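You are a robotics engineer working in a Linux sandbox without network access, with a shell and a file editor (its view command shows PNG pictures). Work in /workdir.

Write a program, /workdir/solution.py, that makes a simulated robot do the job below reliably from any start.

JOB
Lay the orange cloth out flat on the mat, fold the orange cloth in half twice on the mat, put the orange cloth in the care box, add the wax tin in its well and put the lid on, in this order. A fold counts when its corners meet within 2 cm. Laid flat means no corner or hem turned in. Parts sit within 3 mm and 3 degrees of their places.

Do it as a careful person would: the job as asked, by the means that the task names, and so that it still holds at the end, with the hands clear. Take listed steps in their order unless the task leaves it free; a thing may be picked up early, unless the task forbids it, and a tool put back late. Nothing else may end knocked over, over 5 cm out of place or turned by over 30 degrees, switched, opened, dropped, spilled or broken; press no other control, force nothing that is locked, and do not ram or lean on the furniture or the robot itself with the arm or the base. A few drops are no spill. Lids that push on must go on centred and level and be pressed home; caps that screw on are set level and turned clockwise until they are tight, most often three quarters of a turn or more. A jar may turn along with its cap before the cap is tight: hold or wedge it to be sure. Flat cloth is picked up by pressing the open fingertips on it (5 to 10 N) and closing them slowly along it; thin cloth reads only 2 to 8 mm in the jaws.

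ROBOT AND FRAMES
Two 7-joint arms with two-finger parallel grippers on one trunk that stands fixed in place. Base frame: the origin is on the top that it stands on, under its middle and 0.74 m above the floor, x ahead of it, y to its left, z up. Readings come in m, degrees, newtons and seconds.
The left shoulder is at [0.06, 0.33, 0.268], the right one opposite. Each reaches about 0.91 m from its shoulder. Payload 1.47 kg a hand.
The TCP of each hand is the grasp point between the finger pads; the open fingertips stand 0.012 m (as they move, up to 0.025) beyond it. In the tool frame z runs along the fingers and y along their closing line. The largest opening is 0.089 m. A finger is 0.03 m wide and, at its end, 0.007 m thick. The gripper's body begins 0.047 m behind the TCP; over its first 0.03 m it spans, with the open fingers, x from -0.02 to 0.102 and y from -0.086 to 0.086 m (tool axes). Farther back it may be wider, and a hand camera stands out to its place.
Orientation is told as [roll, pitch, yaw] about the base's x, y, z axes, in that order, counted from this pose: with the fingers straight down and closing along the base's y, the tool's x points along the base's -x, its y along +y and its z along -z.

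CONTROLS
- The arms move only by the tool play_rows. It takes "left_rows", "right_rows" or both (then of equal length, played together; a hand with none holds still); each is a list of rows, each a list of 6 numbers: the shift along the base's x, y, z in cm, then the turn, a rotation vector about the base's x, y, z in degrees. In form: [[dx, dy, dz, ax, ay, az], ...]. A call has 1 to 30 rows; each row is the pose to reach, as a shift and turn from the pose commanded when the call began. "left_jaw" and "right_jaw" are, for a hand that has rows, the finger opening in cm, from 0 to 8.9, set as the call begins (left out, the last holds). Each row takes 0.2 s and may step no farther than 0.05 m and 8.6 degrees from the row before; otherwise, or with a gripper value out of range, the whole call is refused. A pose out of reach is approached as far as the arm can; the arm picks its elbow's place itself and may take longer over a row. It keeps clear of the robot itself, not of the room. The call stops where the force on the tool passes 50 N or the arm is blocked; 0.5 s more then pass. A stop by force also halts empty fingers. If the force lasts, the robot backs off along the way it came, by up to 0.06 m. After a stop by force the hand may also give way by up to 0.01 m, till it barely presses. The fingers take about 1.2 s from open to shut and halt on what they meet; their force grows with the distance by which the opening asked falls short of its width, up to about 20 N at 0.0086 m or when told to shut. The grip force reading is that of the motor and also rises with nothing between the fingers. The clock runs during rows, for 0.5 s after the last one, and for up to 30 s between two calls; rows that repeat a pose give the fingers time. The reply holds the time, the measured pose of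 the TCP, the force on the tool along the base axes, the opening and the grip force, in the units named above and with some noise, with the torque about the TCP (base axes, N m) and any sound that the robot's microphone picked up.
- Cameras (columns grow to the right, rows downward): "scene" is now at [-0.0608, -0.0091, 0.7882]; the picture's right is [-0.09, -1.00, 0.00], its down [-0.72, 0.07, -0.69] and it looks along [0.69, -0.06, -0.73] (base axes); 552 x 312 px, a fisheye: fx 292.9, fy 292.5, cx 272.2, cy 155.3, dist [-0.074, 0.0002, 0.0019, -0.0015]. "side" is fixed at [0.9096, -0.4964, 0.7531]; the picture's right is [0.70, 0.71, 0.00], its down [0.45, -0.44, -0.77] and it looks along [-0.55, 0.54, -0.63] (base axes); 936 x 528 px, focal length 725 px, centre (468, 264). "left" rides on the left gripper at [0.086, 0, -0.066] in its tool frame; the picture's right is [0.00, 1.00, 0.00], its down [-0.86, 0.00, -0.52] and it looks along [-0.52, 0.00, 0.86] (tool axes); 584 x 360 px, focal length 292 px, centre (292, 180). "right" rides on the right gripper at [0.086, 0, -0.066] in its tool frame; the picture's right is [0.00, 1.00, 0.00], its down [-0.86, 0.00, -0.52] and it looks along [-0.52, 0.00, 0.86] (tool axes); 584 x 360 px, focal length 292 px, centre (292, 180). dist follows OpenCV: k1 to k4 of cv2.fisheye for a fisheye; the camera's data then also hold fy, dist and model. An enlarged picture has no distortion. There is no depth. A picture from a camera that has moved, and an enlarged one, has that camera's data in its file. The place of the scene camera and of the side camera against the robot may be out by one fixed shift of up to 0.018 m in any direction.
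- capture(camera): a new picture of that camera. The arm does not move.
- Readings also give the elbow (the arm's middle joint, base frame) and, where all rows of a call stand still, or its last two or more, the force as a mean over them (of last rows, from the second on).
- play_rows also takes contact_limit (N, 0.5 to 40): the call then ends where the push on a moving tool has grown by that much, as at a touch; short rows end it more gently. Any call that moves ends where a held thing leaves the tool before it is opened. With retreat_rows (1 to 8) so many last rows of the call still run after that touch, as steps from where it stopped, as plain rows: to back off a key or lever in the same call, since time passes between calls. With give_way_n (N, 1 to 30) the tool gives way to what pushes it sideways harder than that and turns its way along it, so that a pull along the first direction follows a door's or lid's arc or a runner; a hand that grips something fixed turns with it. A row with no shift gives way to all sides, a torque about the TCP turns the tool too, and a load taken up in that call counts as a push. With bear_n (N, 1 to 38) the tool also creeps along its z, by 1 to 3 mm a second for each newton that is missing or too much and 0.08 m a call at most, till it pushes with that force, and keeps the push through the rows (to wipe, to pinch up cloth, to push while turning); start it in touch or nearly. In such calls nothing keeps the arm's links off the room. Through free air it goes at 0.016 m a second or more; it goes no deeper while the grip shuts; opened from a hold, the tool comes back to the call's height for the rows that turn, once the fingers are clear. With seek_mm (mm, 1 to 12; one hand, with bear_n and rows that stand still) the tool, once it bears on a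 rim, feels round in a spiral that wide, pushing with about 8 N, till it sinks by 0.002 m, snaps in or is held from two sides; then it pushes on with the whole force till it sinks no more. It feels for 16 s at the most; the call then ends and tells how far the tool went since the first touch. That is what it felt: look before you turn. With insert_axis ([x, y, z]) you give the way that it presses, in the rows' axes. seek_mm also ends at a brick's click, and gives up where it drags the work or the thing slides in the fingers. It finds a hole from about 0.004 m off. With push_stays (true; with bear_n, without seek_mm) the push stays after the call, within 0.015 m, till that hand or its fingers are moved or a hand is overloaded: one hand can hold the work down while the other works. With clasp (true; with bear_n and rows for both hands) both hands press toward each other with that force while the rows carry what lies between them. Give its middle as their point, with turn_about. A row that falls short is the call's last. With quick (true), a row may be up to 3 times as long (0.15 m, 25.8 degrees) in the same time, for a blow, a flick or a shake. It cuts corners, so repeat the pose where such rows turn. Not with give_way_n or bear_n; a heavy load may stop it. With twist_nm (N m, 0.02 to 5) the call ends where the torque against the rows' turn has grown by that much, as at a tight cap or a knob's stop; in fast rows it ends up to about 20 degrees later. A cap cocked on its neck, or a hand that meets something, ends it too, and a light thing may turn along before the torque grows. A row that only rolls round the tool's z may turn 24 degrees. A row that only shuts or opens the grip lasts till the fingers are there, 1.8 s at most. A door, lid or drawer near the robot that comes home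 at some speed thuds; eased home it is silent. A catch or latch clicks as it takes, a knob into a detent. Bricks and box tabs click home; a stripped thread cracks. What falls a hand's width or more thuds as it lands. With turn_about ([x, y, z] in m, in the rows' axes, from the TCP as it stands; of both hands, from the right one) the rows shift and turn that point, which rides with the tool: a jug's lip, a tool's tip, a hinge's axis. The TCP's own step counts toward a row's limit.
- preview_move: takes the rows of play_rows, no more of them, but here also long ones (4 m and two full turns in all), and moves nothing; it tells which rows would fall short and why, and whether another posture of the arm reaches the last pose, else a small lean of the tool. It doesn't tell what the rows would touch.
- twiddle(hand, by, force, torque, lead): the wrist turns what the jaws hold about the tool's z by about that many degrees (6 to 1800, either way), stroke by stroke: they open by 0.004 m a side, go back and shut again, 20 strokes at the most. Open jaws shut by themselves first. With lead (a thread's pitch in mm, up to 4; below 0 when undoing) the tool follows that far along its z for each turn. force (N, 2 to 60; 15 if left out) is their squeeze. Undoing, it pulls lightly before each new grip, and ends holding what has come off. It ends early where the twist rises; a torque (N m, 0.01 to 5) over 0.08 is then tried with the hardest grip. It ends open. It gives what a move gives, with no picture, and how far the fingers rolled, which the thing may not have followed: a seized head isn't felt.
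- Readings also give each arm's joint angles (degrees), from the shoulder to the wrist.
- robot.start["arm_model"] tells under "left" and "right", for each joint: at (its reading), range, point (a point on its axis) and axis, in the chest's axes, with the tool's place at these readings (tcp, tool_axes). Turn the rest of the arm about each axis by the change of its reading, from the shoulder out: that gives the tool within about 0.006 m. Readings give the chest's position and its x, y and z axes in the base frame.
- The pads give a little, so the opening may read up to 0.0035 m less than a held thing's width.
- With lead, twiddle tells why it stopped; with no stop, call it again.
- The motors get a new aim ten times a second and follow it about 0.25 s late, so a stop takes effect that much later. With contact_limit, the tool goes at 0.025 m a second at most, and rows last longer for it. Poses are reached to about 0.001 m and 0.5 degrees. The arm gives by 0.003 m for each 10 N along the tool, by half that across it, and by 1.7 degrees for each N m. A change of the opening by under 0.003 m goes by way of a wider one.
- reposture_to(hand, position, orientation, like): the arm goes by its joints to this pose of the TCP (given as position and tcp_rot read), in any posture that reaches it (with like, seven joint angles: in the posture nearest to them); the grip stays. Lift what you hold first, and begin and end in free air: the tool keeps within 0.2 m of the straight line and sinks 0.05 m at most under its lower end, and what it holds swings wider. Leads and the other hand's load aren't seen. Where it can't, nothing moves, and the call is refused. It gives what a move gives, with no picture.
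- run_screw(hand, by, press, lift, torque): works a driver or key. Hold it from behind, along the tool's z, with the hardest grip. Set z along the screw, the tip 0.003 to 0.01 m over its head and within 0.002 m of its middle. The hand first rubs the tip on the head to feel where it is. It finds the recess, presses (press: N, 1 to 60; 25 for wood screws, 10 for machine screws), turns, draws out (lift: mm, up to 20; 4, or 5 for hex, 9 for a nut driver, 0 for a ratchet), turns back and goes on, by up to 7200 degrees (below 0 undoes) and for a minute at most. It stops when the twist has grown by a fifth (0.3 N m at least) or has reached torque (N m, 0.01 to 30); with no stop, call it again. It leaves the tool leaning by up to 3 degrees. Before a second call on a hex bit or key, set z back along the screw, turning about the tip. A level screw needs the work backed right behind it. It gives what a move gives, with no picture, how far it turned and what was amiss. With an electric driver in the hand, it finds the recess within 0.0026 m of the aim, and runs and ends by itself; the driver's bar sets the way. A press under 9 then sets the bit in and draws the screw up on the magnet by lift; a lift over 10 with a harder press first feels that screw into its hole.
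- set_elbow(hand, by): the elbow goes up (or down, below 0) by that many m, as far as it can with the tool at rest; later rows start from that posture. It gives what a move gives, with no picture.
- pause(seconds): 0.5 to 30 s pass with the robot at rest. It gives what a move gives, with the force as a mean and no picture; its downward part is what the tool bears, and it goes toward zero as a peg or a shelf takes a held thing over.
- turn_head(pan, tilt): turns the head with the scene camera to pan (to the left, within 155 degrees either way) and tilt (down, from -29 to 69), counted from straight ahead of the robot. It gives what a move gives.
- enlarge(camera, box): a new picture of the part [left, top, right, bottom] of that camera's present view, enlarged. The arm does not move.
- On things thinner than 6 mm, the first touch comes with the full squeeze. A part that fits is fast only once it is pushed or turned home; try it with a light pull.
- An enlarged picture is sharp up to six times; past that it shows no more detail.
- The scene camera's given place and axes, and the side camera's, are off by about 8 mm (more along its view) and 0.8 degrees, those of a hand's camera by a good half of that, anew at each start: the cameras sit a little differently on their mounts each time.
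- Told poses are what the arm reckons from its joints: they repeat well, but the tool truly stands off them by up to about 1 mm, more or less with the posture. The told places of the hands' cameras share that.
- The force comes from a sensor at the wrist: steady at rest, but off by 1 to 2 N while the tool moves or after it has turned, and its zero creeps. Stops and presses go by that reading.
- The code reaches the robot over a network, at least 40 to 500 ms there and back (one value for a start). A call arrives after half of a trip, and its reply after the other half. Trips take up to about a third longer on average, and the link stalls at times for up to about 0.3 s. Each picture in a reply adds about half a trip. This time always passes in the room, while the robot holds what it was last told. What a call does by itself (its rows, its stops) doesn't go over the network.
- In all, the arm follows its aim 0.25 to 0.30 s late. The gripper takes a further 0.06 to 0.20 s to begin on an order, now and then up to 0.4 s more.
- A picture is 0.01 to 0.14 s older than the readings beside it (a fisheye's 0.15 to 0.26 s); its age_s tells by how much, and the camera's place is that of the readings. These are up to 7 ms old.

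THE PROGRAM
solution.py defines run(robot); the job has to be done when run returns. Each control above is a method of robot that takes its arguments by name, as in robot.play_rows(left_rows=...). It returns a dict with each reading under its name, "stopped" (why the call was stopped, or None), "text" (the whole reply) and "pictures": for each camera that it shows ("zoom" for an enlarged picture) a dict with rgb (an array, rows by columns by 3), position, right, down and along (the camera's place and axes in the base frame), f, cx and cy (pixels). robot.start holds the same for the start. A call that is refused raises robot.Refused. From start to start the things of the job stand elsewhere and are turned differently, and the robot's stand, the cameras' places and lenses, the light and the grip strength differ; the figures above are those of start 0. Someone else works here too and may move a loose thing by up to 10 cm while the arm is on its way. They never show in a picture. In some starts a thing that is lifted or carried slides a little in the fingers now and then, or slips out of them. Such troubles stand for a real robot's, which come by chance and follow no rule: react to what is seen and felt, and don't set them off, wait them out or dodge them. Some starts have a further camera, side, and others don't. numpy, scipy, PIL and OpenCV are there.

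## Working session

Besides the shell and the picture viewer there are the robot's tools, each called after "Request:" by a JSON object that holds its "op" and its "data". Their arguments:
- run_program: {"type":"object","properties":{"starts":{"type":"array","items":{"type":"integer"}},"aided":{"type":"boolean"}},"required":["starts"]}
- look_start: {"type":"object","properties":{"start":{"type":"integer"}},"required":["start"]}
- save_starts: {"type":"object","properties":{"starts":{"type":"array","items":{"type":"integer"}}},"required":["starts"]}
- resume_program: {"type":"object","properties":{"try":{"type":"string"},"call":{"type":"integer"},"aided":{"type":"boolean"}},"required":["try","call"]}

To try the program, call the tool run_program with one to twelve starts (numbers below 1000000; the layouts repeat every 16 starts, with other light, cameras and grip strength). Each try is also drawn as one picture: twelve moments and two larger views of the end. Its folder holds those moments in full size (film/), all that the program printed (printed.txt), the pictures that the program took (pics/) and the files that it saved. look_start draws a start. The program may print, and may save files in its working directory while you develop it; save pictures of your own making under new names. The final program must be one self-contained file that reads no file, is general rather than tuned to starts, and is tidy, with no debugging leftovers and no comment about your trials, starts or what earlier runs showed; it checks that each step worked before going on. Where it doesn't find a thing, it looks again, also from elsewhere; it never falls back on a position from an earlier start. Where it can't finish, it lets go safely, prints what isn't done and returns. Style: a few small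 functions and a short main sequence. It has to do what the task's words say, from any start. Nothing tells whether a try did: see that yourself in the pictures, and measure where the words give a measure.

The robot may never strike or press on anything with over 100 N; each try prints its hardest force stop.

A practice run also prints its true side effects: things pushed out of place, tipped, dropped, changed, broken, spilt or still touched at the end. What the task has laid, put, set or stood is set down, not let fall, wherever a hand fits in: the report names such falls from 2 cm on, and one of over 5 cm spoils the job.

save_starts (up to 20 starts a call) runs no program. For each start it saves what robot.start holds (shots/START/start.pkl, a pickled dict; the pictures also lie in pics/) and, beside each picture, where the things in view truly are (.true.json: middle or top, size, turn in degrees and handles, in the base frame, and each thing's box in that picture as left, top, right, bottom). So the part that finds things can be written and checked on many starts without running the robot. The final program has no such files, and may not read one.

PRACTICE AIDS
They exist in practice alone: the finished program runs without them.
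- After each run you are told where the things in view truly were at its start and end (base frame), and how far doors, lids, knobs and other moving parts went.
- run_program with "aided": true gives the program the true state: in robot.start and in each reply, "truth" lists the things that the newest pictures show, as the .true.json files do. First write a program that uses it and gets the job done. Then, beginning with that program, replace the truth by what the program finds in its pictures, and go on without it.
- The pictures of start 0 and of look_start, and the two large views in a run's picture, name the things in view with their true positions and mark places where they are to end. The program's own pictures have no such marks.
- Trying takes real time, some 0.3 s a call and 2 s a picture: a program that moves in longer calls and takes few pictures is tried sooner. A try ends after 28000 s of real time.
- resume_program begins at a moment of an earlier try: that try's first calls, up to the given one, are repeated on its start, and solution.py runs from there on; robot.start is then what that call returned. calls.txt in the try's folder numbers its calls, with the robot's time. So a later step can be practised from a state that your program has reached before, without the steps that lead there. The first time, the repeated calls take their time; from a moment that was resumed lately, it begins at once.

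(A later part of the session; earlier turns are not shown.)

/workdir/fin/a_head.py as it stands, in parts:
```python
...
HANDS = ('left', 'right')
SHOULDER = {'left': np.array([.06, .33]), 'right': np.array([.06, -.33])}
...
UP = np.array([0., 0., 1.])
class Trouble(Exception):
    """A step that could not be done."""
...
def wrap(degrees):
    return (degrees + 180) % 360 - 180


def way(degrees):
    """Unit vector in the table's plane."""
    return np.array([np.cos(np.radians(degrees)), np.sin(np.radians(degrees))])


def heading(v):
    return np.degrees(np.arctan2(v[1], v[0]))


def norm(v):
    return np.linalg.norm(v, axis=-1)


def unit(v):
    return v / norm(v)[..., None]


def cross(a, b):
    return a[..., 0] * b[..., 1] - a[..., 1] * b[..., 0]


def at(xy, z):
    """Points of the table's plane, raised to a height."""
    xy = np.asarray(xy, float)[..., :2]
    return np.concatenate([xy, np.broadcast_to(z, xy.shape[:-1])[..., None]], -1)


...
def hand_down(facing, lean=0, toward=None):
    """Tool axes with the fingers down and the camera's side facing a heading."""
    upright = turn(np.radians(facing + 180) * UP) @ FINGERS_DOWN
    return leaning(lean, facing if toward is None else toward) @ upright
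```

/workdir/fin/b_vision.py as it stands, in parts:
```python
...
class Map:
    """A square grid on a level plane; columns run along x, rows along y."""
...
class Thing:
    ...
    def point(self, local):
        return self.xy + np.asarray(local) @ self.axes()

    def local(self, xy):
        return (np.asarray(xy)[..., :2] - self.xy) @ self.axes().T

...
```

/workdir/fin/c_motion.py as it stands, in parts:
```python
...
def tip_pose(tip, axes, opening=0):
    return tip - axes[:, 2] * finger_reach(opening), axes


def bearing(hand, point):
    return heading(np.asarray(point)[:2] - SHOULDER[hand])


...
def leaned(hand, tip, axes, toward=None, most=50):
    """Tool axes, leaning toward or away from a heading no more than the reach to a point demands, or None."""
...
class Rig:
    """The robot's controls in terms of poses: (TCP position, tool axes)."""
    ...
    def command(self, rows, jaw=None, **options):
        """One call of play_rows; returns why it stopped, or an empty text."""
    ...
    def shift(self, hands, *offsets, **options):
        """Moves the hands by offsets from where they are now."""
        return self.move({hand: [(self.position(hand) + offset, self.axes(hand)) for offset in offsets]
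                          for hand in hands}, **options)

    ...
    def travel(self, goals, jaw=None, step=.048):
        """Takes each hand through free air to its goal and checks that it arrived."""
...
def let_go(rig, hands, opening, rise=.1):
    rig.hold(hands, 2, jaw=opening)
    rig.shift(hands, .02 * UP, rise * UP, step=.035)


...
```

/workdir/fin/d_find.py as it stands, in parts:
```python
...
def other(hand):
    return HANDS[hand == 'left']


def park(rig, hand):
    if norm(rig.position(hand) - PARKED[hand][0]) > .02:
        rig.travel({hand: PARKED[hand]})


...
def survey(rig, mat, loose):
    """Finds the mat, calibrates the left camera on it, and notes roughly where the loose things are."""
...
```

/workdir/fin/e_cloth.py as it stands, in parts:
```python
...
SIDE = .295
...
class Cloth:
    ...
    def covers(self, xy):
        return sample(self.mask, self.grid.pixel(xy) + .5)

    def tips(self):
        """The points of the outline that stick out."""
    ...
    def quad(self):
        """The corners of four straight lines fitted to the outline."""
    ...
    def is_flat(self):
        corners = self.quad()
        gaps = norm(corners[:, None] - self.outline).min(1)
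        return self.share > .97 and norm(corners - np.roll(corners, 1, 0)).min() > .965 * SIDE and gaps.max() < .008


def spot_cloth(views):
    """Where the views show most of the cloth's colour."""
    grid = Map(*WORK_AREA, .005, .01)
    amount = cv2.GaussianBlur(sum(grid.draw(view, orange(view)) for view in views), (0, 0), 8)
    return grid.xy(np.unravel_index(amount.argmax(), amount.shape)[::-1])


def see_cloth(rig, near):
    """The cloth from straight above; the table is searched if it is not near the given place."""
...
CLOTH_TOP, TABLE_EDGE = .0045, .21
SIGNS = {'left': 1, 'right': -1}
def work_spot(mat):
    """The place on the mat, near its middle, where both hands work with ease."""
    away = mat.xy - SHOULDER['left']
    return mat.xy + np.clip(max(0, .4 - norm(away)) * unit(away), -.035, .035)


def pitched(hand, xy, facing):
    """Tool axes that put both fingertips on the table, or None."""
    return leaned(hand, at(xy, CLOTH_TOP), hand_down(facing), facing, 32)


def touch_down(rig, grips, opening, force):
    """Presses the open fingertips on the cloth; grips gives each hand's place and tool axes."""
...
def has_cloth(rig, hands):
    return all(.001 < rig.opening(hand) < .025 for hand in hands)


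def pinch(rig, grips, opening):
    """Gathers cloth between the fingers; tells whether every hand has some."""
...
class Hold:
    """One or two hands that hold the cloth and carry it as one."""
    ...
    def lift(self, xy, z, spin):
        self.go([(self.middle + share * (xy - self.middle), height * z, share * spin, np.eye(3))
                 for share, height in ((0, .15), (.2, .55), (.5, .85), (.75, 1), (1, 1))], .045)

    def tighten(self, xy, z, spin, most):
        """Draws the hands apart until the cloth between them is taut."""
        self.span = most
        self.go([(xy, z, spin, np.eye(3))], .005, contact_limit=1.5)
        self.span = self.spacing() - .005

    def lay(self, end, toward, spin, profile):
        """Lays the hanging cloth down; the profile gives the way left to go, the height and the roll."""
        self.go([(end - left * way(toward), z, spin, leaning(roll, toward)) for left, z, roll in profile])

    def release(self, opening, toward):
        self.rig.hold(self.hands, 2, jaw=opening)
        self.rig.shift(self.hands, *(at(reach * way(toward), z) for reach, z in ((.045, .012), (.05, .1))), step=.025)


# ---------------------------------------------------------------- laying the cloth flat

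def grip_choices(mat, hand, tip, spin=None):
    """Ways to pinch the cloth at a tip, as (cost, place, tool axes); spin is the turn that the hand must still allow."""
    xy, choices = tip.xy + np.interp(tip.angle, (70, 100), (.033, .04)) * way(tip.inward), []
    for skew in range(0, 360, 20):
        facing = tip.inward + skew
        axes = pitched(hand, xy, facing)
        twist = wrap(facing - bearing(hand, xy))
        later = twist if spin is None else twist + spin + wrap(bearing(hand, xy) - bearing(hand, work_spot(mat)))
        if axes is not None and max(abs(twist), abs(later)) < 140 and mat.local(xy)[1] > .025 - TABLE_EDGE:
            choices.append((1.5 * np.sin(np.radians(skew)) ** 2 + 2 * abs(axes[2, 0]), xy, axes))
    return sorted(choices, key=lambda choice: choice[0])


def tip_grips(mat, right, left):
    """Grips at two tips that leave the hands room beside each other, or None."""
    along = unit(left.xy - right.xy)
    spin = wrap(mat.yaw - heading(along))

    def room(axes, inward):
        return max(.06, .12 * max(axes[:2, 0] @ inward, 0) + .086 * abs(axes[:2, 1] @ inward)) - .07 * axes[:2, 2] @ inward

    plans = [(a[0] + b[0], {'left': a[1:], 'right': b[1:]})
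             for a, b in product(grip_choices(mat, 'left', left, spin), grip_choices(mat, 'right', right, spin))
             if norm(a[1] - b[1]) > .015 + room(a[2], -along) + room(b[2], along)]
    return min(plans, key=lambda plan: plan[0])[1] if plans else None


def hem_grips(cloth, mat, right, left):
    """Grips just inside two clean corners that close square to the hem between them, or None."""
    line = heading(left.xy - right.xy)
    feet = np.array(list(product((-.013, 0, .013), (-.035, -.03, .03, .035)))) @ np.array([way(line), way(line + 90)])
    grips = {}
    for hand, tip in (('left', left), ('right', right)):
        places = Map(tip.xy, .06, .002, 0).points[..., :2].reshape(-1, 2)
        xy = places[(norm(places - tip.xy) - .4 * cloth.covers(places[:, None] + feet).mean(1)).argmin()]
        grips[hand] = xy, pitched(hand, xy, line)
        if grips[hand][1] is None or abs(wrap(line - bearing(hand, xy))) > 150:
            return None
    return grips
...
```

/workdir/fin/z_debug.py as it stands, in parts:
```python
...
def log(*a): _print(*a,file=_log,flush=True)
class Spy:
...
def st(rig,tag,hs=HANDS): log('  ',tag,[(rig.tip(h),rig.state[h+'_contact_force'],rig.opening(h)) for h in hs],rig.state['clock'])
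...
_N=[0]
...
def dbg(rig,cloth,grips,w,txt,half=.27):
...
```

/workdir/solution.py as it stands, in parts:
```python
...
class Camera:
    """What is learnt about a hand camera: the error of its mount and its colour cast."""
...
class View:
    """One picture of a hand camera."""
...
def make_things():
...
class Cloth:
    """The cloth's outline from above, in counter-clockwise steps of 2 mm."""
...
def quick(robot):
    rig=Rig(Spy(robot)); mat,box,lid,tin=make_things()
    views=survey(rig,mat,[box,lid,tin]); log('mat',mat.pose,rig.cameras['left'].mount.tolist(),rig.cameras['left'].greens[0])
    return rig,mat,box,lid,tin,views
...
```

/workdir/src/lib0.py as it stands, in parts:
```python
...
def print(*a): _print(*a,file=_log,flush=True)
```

View /workdir/tmp/m1.png

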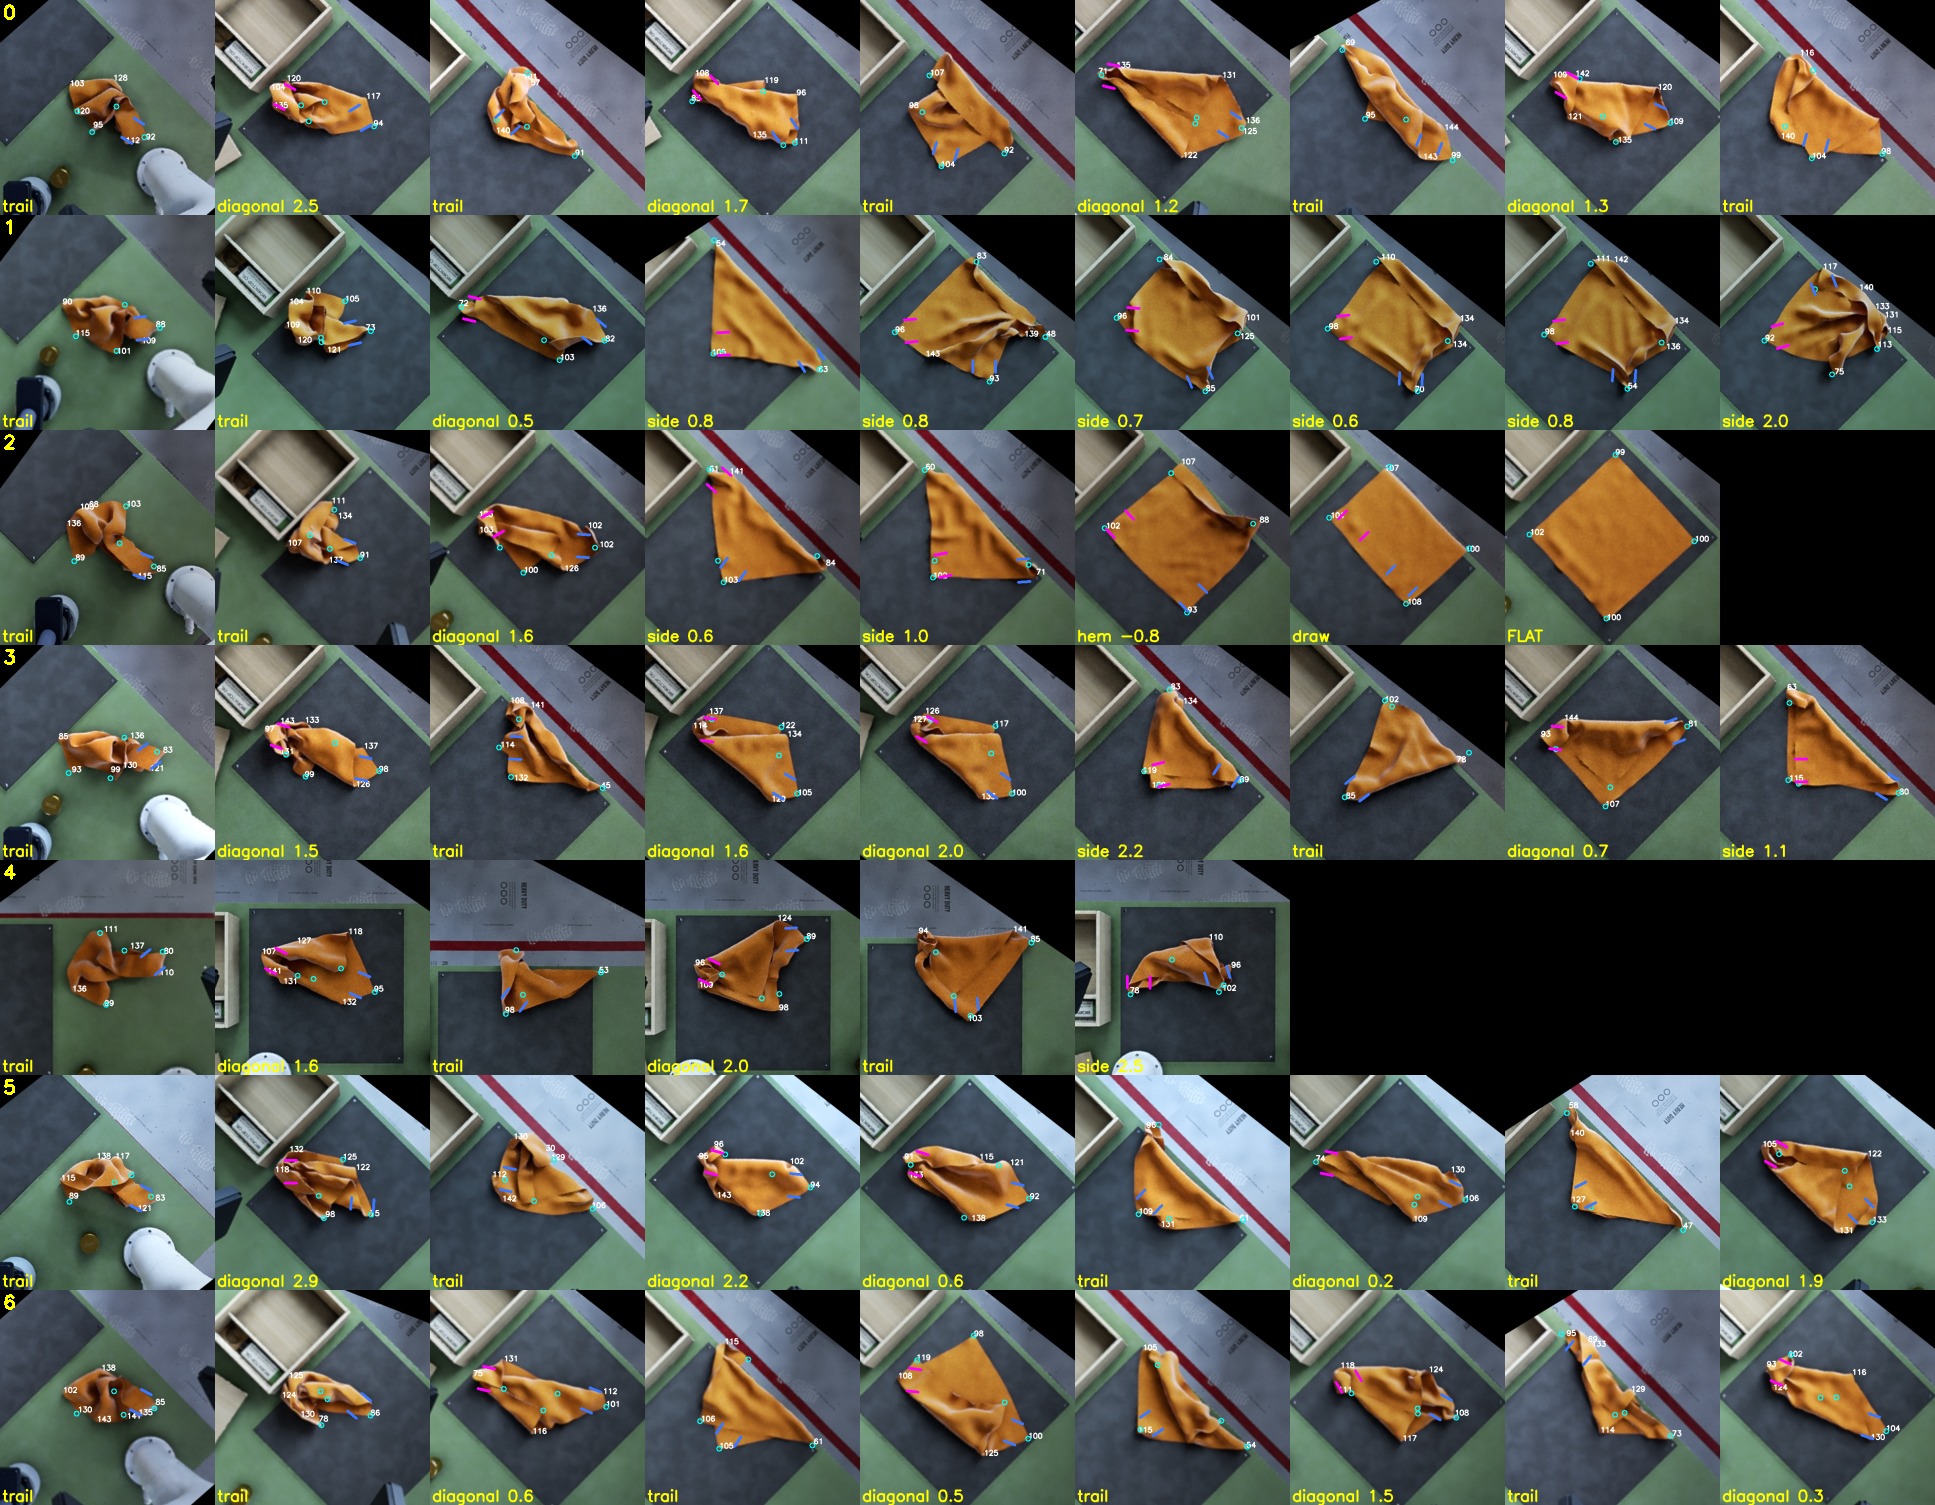

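View /workdir/tmp/m2.png

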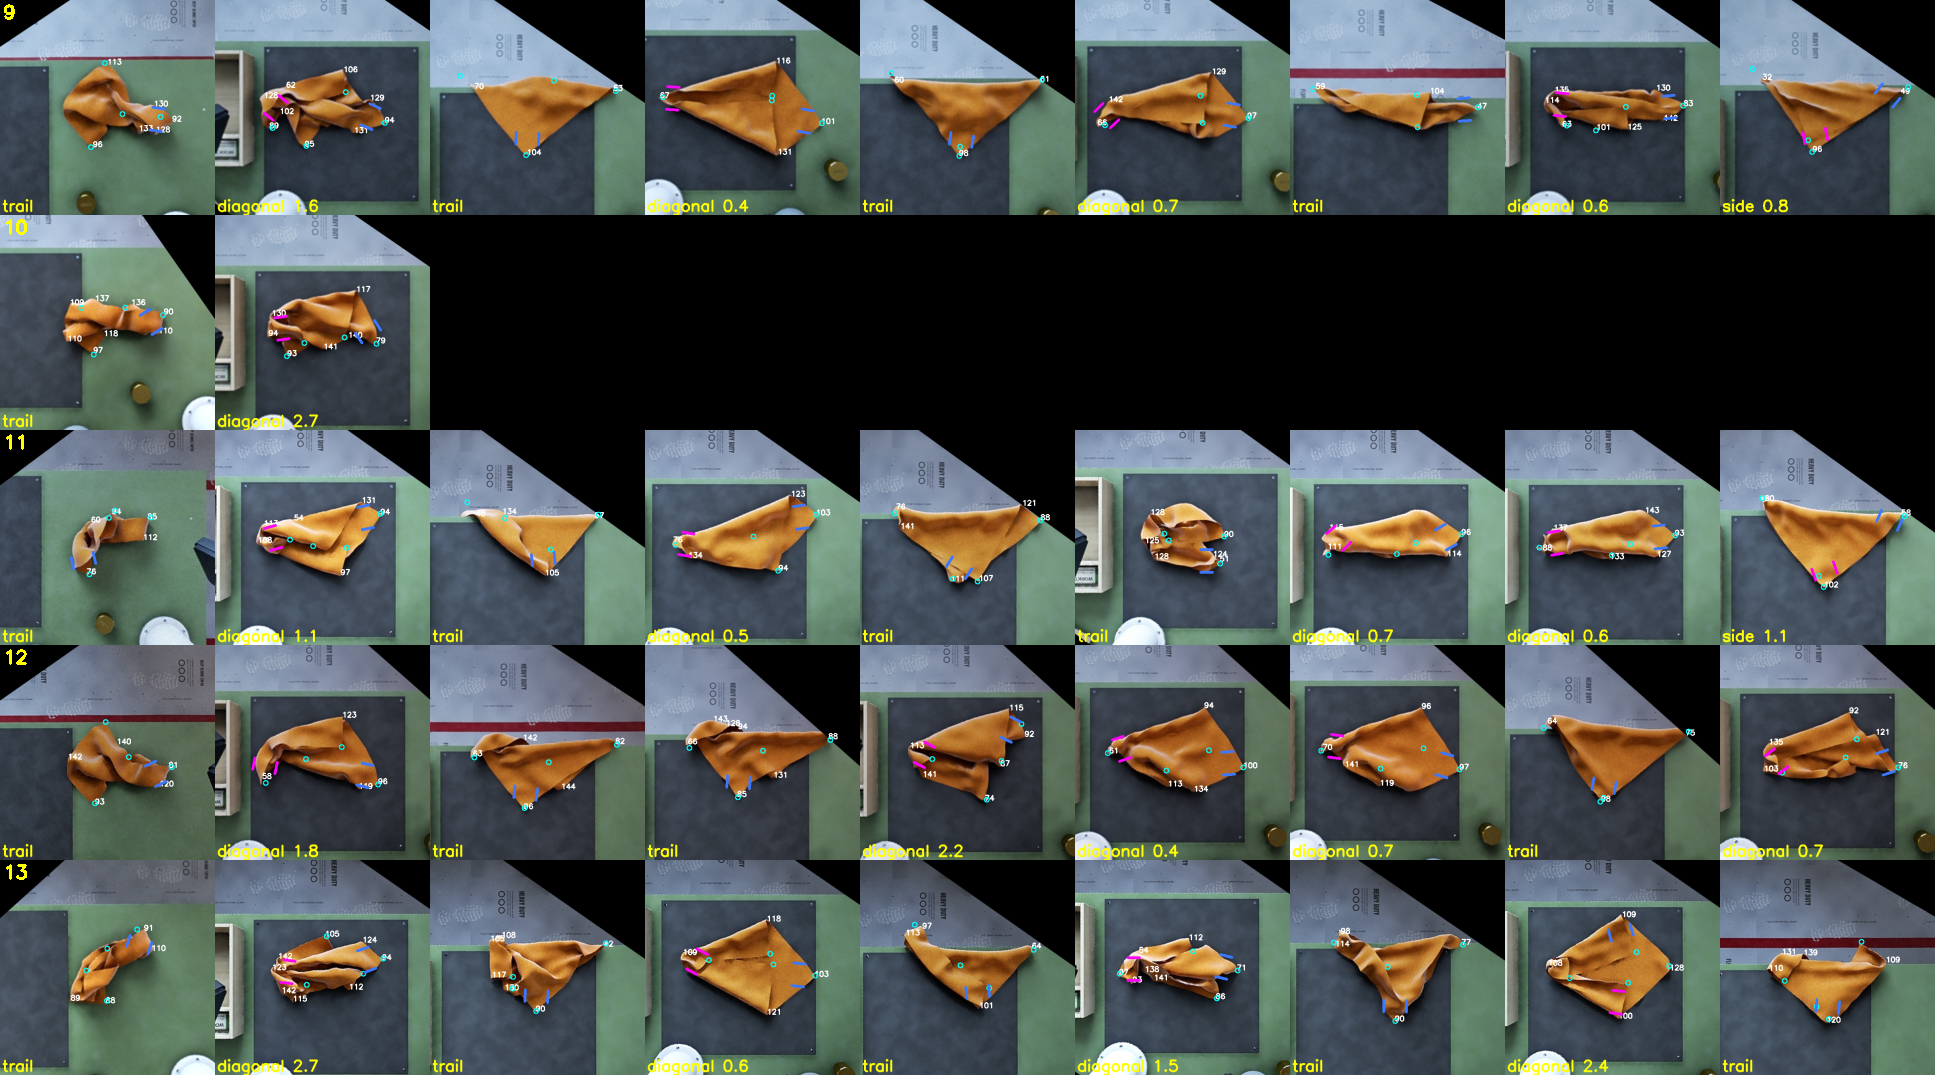

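```bash
cd /workdir && python3 - <<'E'
import re
p='fin/e_cloth.py'; s=open(p).read()
a=s.index('# ---------------------------------------------------------------- laying the cloth flat')
new='''# ---------------------------------------------------------------- laying the cloth flat

# How each kind of spread ends: how far before the mat's middle, the length of the stroke, the first and last height.
STROKES = {'diagonal': (.12, .2, .21, .014), 'side': (.15, .25, .27, .014), 'hem': (.235, .305, .27, .004)}


def grip_choices(mat, hand, tip, deeper, spin=None):
    """Ways to pinch the cloth at a tip, as (cost, place, tool axes); spin is the turn that the hand must still allow."""
    xy, choices = tip.xy + (deeper + np.interp(tip.angle, (70, 100), (.033, .04))) * way(tip.inward), []
    for skew in range(0, 360, 20):
        facing = tip.inward + skew
        axes = pitched(hand, xy, facing)
        twist = wrap(facing - bearing(hand, xy))
        later = twist if spin is None else twist + spin + wrap(bearing(hand, xy) - bearing(hand, work_spot(mat)))
        if axes is not None and max(abs(twist), abs(later)) < 140 and mat.local(xy)[1] > .025 - TABLE_EDGE:
            choices.append((1.5 * np.sin(np.radians(skew)) ** 2 + 2 * abs(axes[2, 0]), xy, axes))
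    return sorted(choices, key=lambda choice: choice[0])


def tip_grips(mat, right, left, deeper):
    """Grips at two tips that leave the hands room beside each other, or None."""
    along = unit(left.xy - right.xy)
    spin = wrap(mat.yaw - heading(along))

    def room(axes, inward):
        return max(.06, .12 * max(axes[:2, 0] @ inward, 0) + .086 * abs(axes[:2, 1] @ inward)) - .07 * axes[:2, 2] @ inward

    plans = [(a[0] + b[0], {'left': a[1:], 'right': b[1:]})
             for a, b in product(grip_choices(mat, 'left', left, deeper, spin), grip_choices(mat, 'right', right, deeper, spin))
             if norm(a[1] - b[1]) > .015 + room(a[2], -along) + room(b[2], along)]
    return min(plans, key=lambda plan: plan[0])[1] if plans else None


def hem_grips(cloth, mat, right, left, deeper):
    """Grips just inside two corners that close square to the hem between them, or None."""
    line, grips = heading(left.xy - right.xy), {}
    feet = np.array(list(product((-.013 - deeper / 2, 0, .013 + deeper / 2), (-.035, -.03, .03, .035 + deeper / 2))))
    feet = feet @ np.array([way(line), way(line + 90)])
    for hand, tip in (('left', left), ('right', right)):
        places = Map(tip.xy, .07, .002, 0).points[..., :2].reshape(-1, 2)
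        xy = places[(norm(places - tip.xy) - .4 * cloth.covers(places[:, None] + feet).mean(1)).argmin()]
        grips[hand] = xy, pitched(hand, xy, line)
        if grips[hand][1] is None or abs(wrap(line - bearing(hand, xy))) > 150 or mat.local(xy)[1] < .04 - TABLE_EDGE:
            return None
    return grips if norm(grips['left'][0] - grips['right'][0]) > .195 else None


def draw_out(rig, mat, hand):
    """Lets the cloth hang from one hand and drags it out over the mat; a corner ends up trailing."""
    park(rig, other(hand))
    toward = (mat.yaw + 90) / 2
    end = work_spot(mat) + .15 * way(toward)
    start = at(end - .5 * way(toward), .4)
    rig.shift([hand], max(.01, .22 - rig.tip(hand)[2]) * UP)
    if has_cloth(rig, [hand]):
        rig.travel({hand: tip_pose(start, leaned(hand, start, hand_down(bearing(hand, end))))})
        Hold(rig, [hand], upright=True).lay(end, toward, 0, ((.42, .33, 0), (.3, .24, 0), (.17, .15, 0), (.07, .075, 0), (0, .015, 0)))
    if not has_cloth(rig, [hand]):
        return 'lost', []
    let_go(rig, [hand], .04)
    return 'trail', [end]


def trail(rig, cloth, mat, handled, deeper, chance):
    """Picks the cloth up by the tip that is likeliest a corner, and drags it out."""
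    def cost(tip):
        return tip.angle / 40 - norm(tip.xy - np.mean(handled or [cloth.middle], 0)) / .05 + chance.normal(0, .3)
    for tip, hand in product(sorted(cloth.tips(), key=cost), ('right', 'left')):
        choices = grip_choices(mat, hand, tip, deeper)
        if choices and norm(tip.xy - SHOULDER[hand]) < .7 and abs(bearing(hand, tip.xy) + 10 * SIGNS[hand]) < 82:
            dbg(rig, cloth, {hand: choices[0][1:]}, .05, 'trail')
            park(rig, other(hand))
            return draw_out(rig, mat, hand) if pinch(rig, {hand: choices[0][1:]}, .05) else ('lost', [])
    raise Trouble('the cloth is out of reach')


def spread(rig, mat, grips, opening, kind):
    """Hangs the cloth between both hands and lays it toward the table's edge, a hem even over that edge."""
    if not pinch(rig, grips, opening):
        return 'lost', []
    hold, toward = Hold(rig, HANDS, upright=True), mat.yaw - 90
    lane = mat.local(work_spot(mat))[0] * (1 if kind == 'hem' else 2)
    top, spin = mat.point([lane, STROKES[kind][1] - STROKES[kind][0]]), wrap(mat.yaw - hold.line)
    hold.span -= .004
    hold.lift(top, .31, spin); span0 = hold.span
    if has_cloth(rig, HANDS):
        hold.tighten(top, .31, spin, .37); log('   span', span0, hold.span); st(rig, 'taut')
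    holding = [hand for hand in HANDS if has_cloth(rig, [hand])]
    if len(holding) < 2:
        return draw_out(rig, mat, holding[0]) if holding else ('lost', [])
    if kind == 'hem' and not .225 < hold.span < .29:
        kind = 'side'
    reach, length, high, low = STROKES[kind]
    hold.lay(mat.point([lane, -reach]), toward, spin, [(share * length, max(low, height * high), 0) for share, height in
                                                       ((1, 1), (.8, .83), (.5, .55), (.25, .28), (.07, .1), (0, 0))])
    handled = [rig.tip(hand)[:2] for hand in HANDS]
    if kind == 'hem':
        hold.release(.03, toward)
    else:
        let_go(rig, HANDS, .045)
    return kind, handled


def pair_plans(cloth, mat, last, handled, deeper, chance):
    """Ways to take the cloth by two tips that may be corners, as (cost, grips, opening, kind of spread)."""
    for right, left in permutations(cloth.tips(), 2):
        along, angles = left.xy - right.xy, np.array([right.angle, left.angle])
        length, offsets = norm(along), cross(unit(along), cloth.outline - right.xy)
        bulge, body_ahead = min(offsets.max(), -offsets.min()), offsets.mean() < 0
        stale = np.array([any(norm(tip.xy - place) < .1 for place in handled) for tip in (right, left)])
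        doubt = (np.maximum(angles - 108, 0) / (20 + 30 * stale)).sum() + (0, .5, 2)[stale.sum()] + chance.normal(0, .15)
        cost = doubt + max(.28 - length, 2 * (length - .31), 0) / .05 + bulge / .03
        if abs(wrap(heading(along) - (mat.yaw + 90) / 2)) > 88 or length < .19:
            continue
        if cloth.share > .6 and length > .225 and bulge < .02 and angles.max() < 125 and body_ahead:
            neat = cloth.share > .68 and length > .27 and abs(angles - 100).max() < 20
            yield (cost + abs(wrap(heading(along) - mat.yaw)) / 60 - 1.5, hem_grips(cloth, mat, right, left, deeper),
                   .06, 'hem' if neat else 'side')
        if cost < 3:
            yield cost + (last == 'trail'), tip_grips(mat, right, left, deeper), .05, 'side'
        if last == 'trail':
            yield doubt + max(.34 - length, 0) / .035, tip_grips(mat, right, left, deeper), .05, 'diagonal'


def draw_in(rig, cloth, mat):
    """Slides a cloth whose far hem hangs over the table's edge on to the mat, if the rest of it is flat."""
    corners = cloth.quad()
    right, left = sorted(corners[np.argsort(mat.local(corners)[:, 1])[2:]], key=lambda corner: mat.local(corner)[0])
    gaps = norm(np.array([right, left])[:, None] - cloth.outline).min(1)
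    if norm(left - right) < .965 * SIDE or gaps.max() > .009 or cloth.share < .6:
        return False
    along, front = unit(left - right), way(mat.yaw - 90)
    slide = mat.xy + .8 * (work_spot(mat) - mat.xy) - SIDE / 2 * front - (left + right) / 2
    places = {'left': left - .055 * along + .035 * front, 'right': right + .055 * along + .035 * front}
    grips = {hand: (xy, leaned(hand, at(xy + slide - .03 * front, 0), hand_down(mat.yaw - 90), mat.yaw - 90))
             for hand, xy in places.items()}
    dbg(rig, cloth, grips, .07, 'draw')
    touch_down(rig, grips, .07, 7)
    rig.command({hand: [[*100 * share * slide, 0, 0, 0, 0] for share in np.arange(1, 16) / 15] for hand in HANDS}, bear_n=7); st(rig, 'drawn')
    rig.shift(HANDS, .1 * UP)
    return True


def lay_flat(rig, mat, near, chance):
    """Works on the cloth until it lies flat on the mat."""
    last, handled, misses = '', [], 0
    for _ in range(MOVES):
        cloth = see_cloth(rig, near)
        if cloth.is_flat() and abs(mat.local(cloth.outline)).max() < mat.half[0] + .003:
            dbg(rig, cloth, {}, 0, 'FLAT')
            return cloth
        near, deeper = work_spot(mat), .012 * (misses % 3)
        if (last == 'hem' or last != 'draw' and cloth.is_flat()) and draw_in(rig, cloth, mat):
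            last, handled = 'draw', []
            continue
        plans = [plan for plan in pair_plans(cloth, mat, last, handled, deeper, chance)
                 if plan[1] and plan[0] < (1.5 if last == 'trail' else 3) and norm(cloth.middle - near) < .2]
        if plans:
            cost, *plan = min(plans, key=lambda plan: plan[0]); dbg(rig, cloth, plan[0], plan[1], '%s %.1f' % (plan[2], cost))
            move = spread(rig, mat, *plan)
        else:
            move = trail(rig, cloth, mat, handled, deeper, chance)
        last, handled, misses = (last, handled, misses + 1) if move[0] == 'lost' else (*move, 0)
    raise Trouble('the cloth did not come to lie flat')
'''
open(p,'w').write(s[:a]+new)
E
cat > src/g1.py <<'E'
MOVES=10
def run(robot):
    rig,mat,box,lid,tin,views=quick(robot)
    chance=np.random.default_rng(0)
    try: lay_flat(rig,mat,spot_cloth(views),chance); print('flat',_N[0],rig.state['clock'])
    except Trouble as e: log('TROUBLE',e); print(e)
E
./mk.sh fin/a_head.py fin/b_vision.py fin/c_motion.py fin/d_find.py fin/e_cloth.py fin/z_debug.py src/g1.py; cat tmp/t4.py; cat mk.sh; ls runs/029_start1 runs/029_start1/pics | head -60
```

```text
10:16:54
import sys,glob,json,os; os.chdir('/workdir/tmp')
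exec(open('/workdir/solution.py').read())
def load(f):
    j=json.load(open(f[:-4]+'.json')); j=dict(j); j['rgb']=cv2.imread(f)[...,::-1].copy(); return j
import time
for d,pose in (('027_start0',[.403,.064,45]),('027_start4',[.29,.18,90])):
    mat=make_things()[0]; mat.pose=np.array(pose)
    for f in sorted(glob.glob(f'/workdir/runs/{d}/pics/*_left.png'))[5:11]:
        v=View(load(f),Camera()); t=time.time(); c=Cloth(v,work_spot(mat))
        out=[]
        for last in ('trail','side'):
            for cost,kind,r,l in pair_plans(c,mat,last,[],np.random.default_rng(0))[:2]:
                g=hem_grips(c,mat,r,l) if kind=='hem' else tip_grips(mat,r,l)
                out.append((kind,round(float(cost),1),g is not None))
        print(f[-12:],out,round(time.time()-t,2))
#!/bin/bash
cd /workdir; cat "$@" > solution.py; python3 -m py_compile solution.py; date +%T
runs/029_start1:
calls.txt
dbg_00.png
dbg_01.png
dbg_02.png
dbg_03.png
dbg_04.png
dbg_05.png
dbg_06.png
dbg_07.png
dbg_08.png
film
film.png
log.txt
pics
printed.txt
solution.py
trace.txt

runs/029_start1/pics:
000_left.json
000_left.png
000_right.json
000_right.png
000_scene.json
000_scene.png
000_side.json
000_side.png
007_left.json
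007_left.png
010_left.json
010_left.png
013_left.json
013_left.png
016_left.json
016_left.png
018_left.json
018_left.png
026_right.json
026_right.png
043_left.json
043_left.png
063_left.json
063_left.png
080_left.json
080_left.png
085_right.json
085_right.png
101_left.json
101_left.png
118_left.json
118_left.png
130_left.json
130_left.png
142_left.json
142_left.png
158_left.json
158_left.png
```

```bash
cd /workdir && cat > tmp/t4.py <<'E'
import sys,glob,json,os; os.chdir('/workdir/tmp')
exec(open('/workdir/solution.py').read())
def load(f):
    j=json.load(open(f[:-4]+'.json')); j=dict(j); j['rgb']=cv2.imread(f)[...,::-1].copy(); return j
import time
for d,pose in (('029_start1',[.403,.064,45]),('029_start2',[.403,.064,45]),('027_start4',[.29,.18,90])):
    mat=make_things()[0]; mat.pose=np.array(pose)
    for f in sorted(glob.glob(f'/workdir/runs/{d}/pics/*_left.png'))[6:14]:
        v=View(load(f),Camera()); t=time.time(); c=Cloth(v,work_spot(mat))
        if c.share<.1: continue
        out=[]
        for last in ('trail','side'):
            P=sorted([p for p in pair_plans(c,mat,last,[],0,np.random.default_rng(0))],key=lambda p:p[0])[:2]
            out.append([(p[3],p[2],round(float(p[0]),1),p[1] is not None) for p in P])
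        print(d,f[-12:],'%.2f'%c.share,out,round(time.time()-t,2))
E
python3 tmp/t4.py
```

```text
029_start1 043_left.png 0.22 [[('diagonal', 0.05, 4.0, False), ('diagonal', 0.05, 4.1, False)], []] 0.09
029_start1 063_left.png 0.39 [[('diagonal', 0.05, -0.1, True), ('diagonal', 0.05, 1.4, True)], [('side', 0.05, 0.6, True)]] 0.09
029_start1 080_left.png 0.51 [[('diagonal', 0.05, -0.1, False), ('side', 0.05, 1.1, False)], [('side', 0.05, 0.1, False), ('side', 0.05, 0.2, False)]] 0.07
029_start1 101_left.png 0.67 [[('side', 0.06, -0.4, True), ('diagonal', 0.05, -0.1, False)], [('side', 0.06, -0.4, True), ('side', 0.05, 0.5, True)]] 0.15
029_start1 118_left.png 0.69 [[('diagonal', 0.05, -0.1, True), ('diagonal', 0.05, 0.3, False)], [('side', 0.05, 0.5, True), ('side', 0.05, 1.1, False)]] 0.17
029_start1 130_left.png 0.70 [[('side', 0.06, -1.2, True), ('diagonal', 0.05, -0.0, True)], [('side', 0.06, -1.2, True), ('side', 0.05, 0.1, True)]] 0.13
029_start1 142_left.png 0.67 [[('side', 0.06, -0.5, True), ('diagonal', 0.05, 0.2, True)], [('side', 0.06, -0.5, True), ('side', 0.05, 0.8, True)]] 0.13
029_start1 158_left.png 0.53 [[('diagonal', 0.05, 1.0, False), ('diagonal', 0.05, 1.7, True)], [('side', 0.05, 2.0, True), ('side', 0.05, 2.1, True)]] 0.14
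029_start2 042_left.png 0.18 [[('diagonal', 0.05, 4.6, False)], []] 0.06
029_start2 045_left.png 0.17 [[], []] 0.05
029_start2 064_left.png 0.35 [[('diagonal', 0.05, 1.2, True), ('diagonal', 0.05, 1.9, True)], [('side', 0.05, 2.3, True), ('side', 0.05, 2.4, True)]] 0.36
029_start2 082_left.png 0.47 [[('diagonal', 0.05, -0.0, False), ('side', 0.05, 1.4, True)], [('side', 0.05, 0.4, True), ('side', 0.05, 0.9, False)]] 0.17
029_start2 084_left.png 0.46 [[('diagonal', 0.05, -0.0, False), ('side', 0.05, 1.3, True)], [('side', 0.05, 0.3, True), ('side', 0.05, 0.9, False)]] 0.18
029_start2 098_left.png 0.47 [[('diagonal', 0.05, 0.0, True), ('side', 0.05, 1.4, True)], [('side', 0.05, 0.4, True), ('side', 0.05, 0.8, True)]] 0.15
029_start2 100_left.png 0.47 [[('diagonal', 0.05, 0.0, True), ('side', 0.05, 1.4, True)], [('side', 0.05, 0.4, True), ('side', 0.05, 0.8, True)]] 0.16
029_start2 116_left.png 0.81 [[('hem', 0.06, -1.2, True), ('diagonal', 0.05, -0.1, True)], [('hem', 0.06, -1.2, True), ('side', 0.05, 0.3, True)]] 0.22
027_start4 035_left.png 0.35 [[('diagonal', 0.05, 1.5, True), ('side', 0.05, 2.5, True)], [('side', 0.05, 1.5, True), ('side', 0.05, 2.3, True)]] 0.19
027_start4 052_left.png 0.45 [[('diagonal', 0.05, 1.8, True), ('diagonal', 0.05, 2.0, False)], [('side', 0.05, 1.4, True), ('side', 0.05, 1.7, False)]] 0.1
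027_start4 069_left.png 0.86 [[('hem', 0.06, -1.3, True), ('diagonal', 0.05, -0.0, True)], [('hem', 0.06, -1.3, True), ('side', 0.05, 0.2, True)]] 0.26
027_start4 086_left.png 0.72 [[('hem', 0.06, -1.1, True), ('diagonal', 0.05, -0.1, True)], [('hem', 0.06, -1.1, True), ('side', 0.05, 0.1, False)]] 0.15
027_start4 102_left.png 0.75 [[('hem', 0.06, -1.4, True), ('diagonal', 0.05, -0.1, False)], [('hem', 0.06, -1.4, True), ('side', 0.05, 0.1, False)]] 0.14
027_start4 113_left.png 1.02 [[('hem', 0.06, -1.4, True), ('diagonal', 0.05, -0.1, False)], [('hem', 0.06, -1.4, True), ('side', 0.05, 0.1, False)]] 0.19
027_start4 129_left.png 0.74 [[('hem', 0.06, -1.2, True), ('diagonal', 0.05, -0.1, False)], [('hem', 0.06, -1.2, True), ('side', 0.05, 0.2, False)]] 0.15
027_start4 139_left.png 1.01 [[('hem', 0.06, -1.2, True), ('diagonal', 0.05, -0.1, True)], [('hem', 0.06, -1.2, True), ('side', 0.05, -0.1, True)]] 0.23
```

Request:
{"op": "run_program", "data": {"starts": [0,4,5,9,10,13], "aided": true}}

```text
start 0: the program crashed; ended at 0 s after 0 calls; force stops 0; side effects: none; picture: runs/030_start0/film.png
truly, at the start (base frame, m): orange cloth middle [0.223, -0.203, 0.02], its own corners [[0.155, -0.285, 0.001], [0.232, -0.215, 0.001], [0.22, -0.117, 0.001], [0.168, -0.154, 0.034]], 22% lying open; mat top [0.403, 0.064, 0.003], turned 45.0 degrees; care box top [0.681, 0.245, 0.005], turned 45.0 degrees; wax tin middle [0.056, -0.077, 0.016], turned 25.0 degrees; box lid middle [0.394, 0.484, 0.02], turned -58.0 degrees; oil flask middle [0.57, 0.312, 0.018], turned 45.0 degrees
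truly, at the end (base frame, m): orange cloth middle [0.223, -0.203, 0.02], its own corners [[0.155, -0.285, 0.001], [0.232, -0.215, 0.001], [0.22, -0.117, 0.001], [0.168, -0.154, 0.034]], 22% lying open; mat top [0.403, 0.064, 0.003], turned 45.0 degrees; care box top [0.681, 0.245, 0.005], turned 45.0 degrees; wax tin middle [0.056, -0.077, 0.016], turned 25.0 degrees; box lid middle [0.394, 0.484, 0.02], turned -58.0 degrees; oil flask middle [0.57, 0.312, 0.018], turned 45.0 degrees
Traceback (most recent call last):
  File "solution.py", line 943, in run
    rig,mat,box,lid,tin,views=quick(robot)
                              ^^^^^
NameError: name 'quick' is not defined. Did you mean: 'quit'?

start 4: the program crashed; ended at 0 s after 0 calls; force stops 0; side effects: none; picture: runs/030_start4/film.png
truly, at the start (base frame, m): orange cloth middle [0.379, -0.179, 0.02], its own corners [[0.411, -0.291, 0.001], [0.414, -0.195, 0.004], [0.278, -0.149, 0.001], [0.458, -0.134, 0.001]], 28% lying open; mat top [0.29, 0.18, 0.003], turned 90.0 degrees; care box top [0.358, 0.505, 0.005], turned 90.0 degrees; wax tin middle [0.108, -0.1, 0.016], turned 55.0 degrees; box lid middle [-0.012, 0.545, 0.02], turned 16.0 degrees; care box middle [0.329, 0.505, 0.028], turned 90.0 degrees; oil flask middle [0.232, 0.474, 0.018], turned 90.0 degrees
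truly, at the end (base frame, m): orange cloth middle [0.379, -0.179, 0.02], its own corners [[0.411, -0.291, 0.001], [0.414, -0.195, 0.004], [0.278, -0.149, 0.001], [0.458, -0.134, 0.001]], 28% lying open; mat top [0.29, 0.18, 0.003], turned 90.0 degrees; care box top [0.358, 0.505, 0.005], turned 90.0 degrees; wax tin middle [0.108, -0.1, 0.016], turned 55.0 degrees; box lid middle [-0.012, 0.545, 0.02], turned 16.0 degrees; care box middle [0.329, 0.505, 0.028], turned 90.0 degrees; oil flask middle [0.232, 0.474, 0.018], turned 90.0 degrees
Traceback (most recent call last):
  File "solution.py", line 943, in run
    rig,mat,box,lid,tin,views=quick(robot)
                              ^^^^^
NameError: name 'quick' is not defined. Did you mean: 'quit'?

start 5: the program crashed; ended at 0 s after 0 calls; force stops 0; side effects: none; picture: runs/030_start5/film.png
truly, at the start (base frame, m): orange cloth middle [0.236, -0.235, 0.024], its own corners [[0.205, -0.338, 0.001], [0.241, -0.246, 0.006], [0.192, -0.133, 0.001], [0.259, -0.289, 0.027]], 19% lying open; mat top [0.403, 0.064, 0.003], turned 45.0 degrees; care box top [0.681, 0.245, 0.005], turned 45.0 degrees; wax tin middle [0.091, -0.183, 0.016], turned 107.0 degrees; box lid middle [0.493, 0.57, 0.02], turned -161.0 degrees; oil flask middle [0.57, 0.312, 0.018], turned 45.0 degrees; care box middle [0.66, 0.266, 0.028], turned 45.0 degrees
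truly, at the end (base frame, m): orange cloth middle [0.236, -0.235, 0.024], its own corners [[0.205, -0.338, 0.001], [0.241, -0.246, 0.006], [0.192, -0.133, 0.001], [0.259, -0.289, 0.027]], 19% lying open; mat top [0.403, 0.064, 0.003], turned 45.0 degrees; care box top [0.681, 0.245, 0.005], turned 45.0 degrees; wax tin middle [0.091, -0.183, 0.016], turned 107.0 degrees; box lid middle [0.493, 0.57, 0.02], turned -161.0 degrees; oil flask middle [0.57, 0.312, 0.018], turned 45.0 degrees; care box middle [0.66, 0.266, 0.028], turned 45.0 degrees
Traceback (most recent call last):
  File "solution.py", line 943, in run
    rig,mat,box,lid,tin,views=quick(robot)
                              ^^^^^
NameError: name 'quick' is not defined. Did you mean: 'quit'?

start 9: the program crashed; ended at 0 s after 0 calls; force stops 0; side effects: none; picture: runs/030_start9/film.png
truly, at the start (base frame, m): orange cloth middle [0.372, -0.189, 0.017], its own corners [[0.357, -0.3, 0.001], [0.364, -0.204, 0.001], [0.281, -0.125, 0.001], [0.492, -0.16, 0.001]], 33% lying open; mat top [0.29, 0.18, 0.003], turned 90.0 degrees; care box top [0.359, 0.505, 0.005], turned 90.0 degrees; wax tin middle [0.153, -0.107, 0.016], turned -87.0 degrees; box lid middle [0.009, 0.589, 0.02], turned 49.0 degrees; care box middle [0.329, 0.505, 0.028], turned 90.0 degrees; oil flask middle [0.233, 0.474, 0.018], turned 90.0 degrees
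truly, at the end (base frame, m): orange cloth middle [0.372, -0.189, 0.017], its own corners [[0.357, -0.3, 0.001], [0.364, -0.204, 0.001], [0.281, -0.125, 0.001], [0.492, -0.16, 0.001]], 33% lying open; mat top [0.29, 0.18, 0.003], turned 90.0 degrees; care box top [0.359, 0.505, 0.005], turned 90.0 degrees; wax tin middle [0.153, -0.107, 0.016], turned -87.0 degrees; box lid middle [0.009, 0.589, 0.02], turned 49.0 degrees; care box middle [0.329, 0.505, 0.028], turned 90.0 degrees; oil flask middle [0.233, 0.474, 0.018], turned 90.0 degrees
Traceback (most recent call last):
  File "solution.py", line 943, in run
    rig,mat,box,lid,tin,views=quick(robot)
                              ^^^^^
NameError: name 'quick' is not defined. Did you mean: 'quit'?

start 10: the program crashed; ended at 0 s after 0 calls; force stops 0; side effects: none; picture: runs/030_start10/film.png
truly, at the start (base frame, m): orange cloth middle [0.314, -0.096, 0.02], its own corners [[0.33, -0.219, 0.001], [0.349, -0.124, 0.001], [0.231, -0.045, 0.001], [0.348, -0.014, 0.004]], 23% lying open; mat top [0.29, 0.18, 0.003], turned 90.0 degrees; care box top [0.358, 0.505, 0.005], turned 90.0 degrees; wax tin middle [0.139, -0.157, 0.016], turned -67.0 degrees; box lid middle [0.008, 0.579, 0.02], turned -139.0 degrees; care box middle [0.329, 0.505, 0.028], turned 90.0 degrees; oil flask middle [0.232, 0.474, 0.018], turned 90.0 degrees
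truly, at the end (base frame, m): orange cloth middle [0.314, -0.096, 0.02], its own corners [[0.33, -0.219, 0.001], [0.349, -0.124, 0.001], [0.231, -0.045, 0.001], [0.348, -0.014, 0.004]], 23% lying open; mat top [0.29, 0.18, 0.003], turned 90.0 degrees; care box top [0.358, 0.505, 0.005], turned 90.0 degrees; wax tin middle [0.139, -0.157, 0.016], turned -67.0 degrees; box lid middle [0.008, 0.579, 0.02], turned -139.0 degrees; care box middle [0.329, 0.505, 0.028], turned 90.0 degrees; oil flask middle [0.232, 0.474, 0.018], turned 90.0 degrees
Traceback (most recent call last):
  File "solution.py", line 943, in run
    rig,mat,box,lid,tin,views=quick(robot)
                              ^^^^^
NameError: name 'quick' is not defined. Did you mean: 'quit'?

start 13: the program crashed; ended at 0 s after 0 calls; force stops 0; side effects: none; picture: runs/030_start13/film.png
truly, at the start (base frame, m): orange cloth middle [0.349, -0.117, 0.021], its own corners [[0.431, -0.186, 0.001], [0.383, -0.111, 0.002], [0.252, -0.11, 0.001], [0.328, -0.058, 0.045]], 20% lying open; mat top [0.29, 0.18, 0.003], turned 90.0 degrees; care box top [0.359, 0.505, 0.005], turned 90.0 degrees; wax tin middle [0.055, -0.079, 0.016], turned 78.0 degrees; box lid middle [-0.011, 0.614, 0.02], turned 64.0 degrees; care box middle [0.329, 0.505, 0.028], turned 90.0 degrees; oil flask middle [0.233, 0.474, 0.018], turned 90.0 degrees
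truly, at the end (base frame, m): orange cloth middle [0.349, -0.117, 0.021], its own corners [[0.431, -0.186, 0.001], [0.383, -0.111, 0.002], [0.252, -0.11, 0.001], [0.328, -0.058, 0.045]], 20% lying open; mat top [0.29, 0.18, 0.003], turned 90.0 degrees; care box top [0.359, 0.505, 0.005], turned 90.0 degrees; wax tin middle [0.055, -0.079, 0.016], turned 78.0 degrees; box lid middle [-0.011, 0.614, 0.02], turned 64.0 degrees; care box middle [0.329, 0.505, 0.028], turned 90.0 degrees; oil flask middle [0.233, 0.474, 0.018], turned 90.0 degrees
Traceback (most recent call last):
  File "solution.py", line 943, in run
    rig,mat,box,lid,tin,views=quick(robot)
                              ^^^^^
NameError: name 'quick' is not defined. Did you mean: 'quit'?
```

```bash
cd /workdir && cat >> fin/z_debug.py <<'E'
def quick(robot):
    rig=Rig(Spy(robot)); mat,box,lid,tin=make_things()
    views=survey(rig,mat,[box,lid,tin]); log('mat',mat.pose.tolist(),rig.cameras['left'].mount.tolist(),rig.cameras['left'].greens[0].tolist(),'box',box.pose.tolist(),'lid',lid.pose.tolist(),'tin',tin.pose.tolist())
    return rig,mat,box,lid,tin,views
E
cat > undef.py <<'E'
import symtable,builtins,sys
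src=open('/workdir/solution.py').read(); top=symtable.symtable(src,'s','exec')
known={s.get_name() for s in top.get_symbols() if s.is_assigned() or s.is_imported() or s.is_namespace()}|set(dir(builtins))
used=set()
def walk(t):
    for s in t.get_symbols():
        if s.is_referenced() and (s.is_global() or t is top):
            used.add(s.get_name())
            if s.get_name() not in known: print('UNDEFINED',s.get_name(),'in',t.get_name())
    for c in t.get_children(): walk(c)
walk(top)
if len(sys.argv)>1: print('unused',sorted(known-set(dir(builtins))-used))
E
cat > mk.sh <<'E'
#!/bin/bash
cd /workdir; cat "$@" > solution.py; python3 -m py_compile solution.py; python3 undef.py; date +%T
E
./mk.sh fin/a_head.py fin/b_vision.py fin/c_motion.py fin/d_find.py fin/e_cloth.py fin/z_debug.py src/g1.py
```

```text
10:18:19
```

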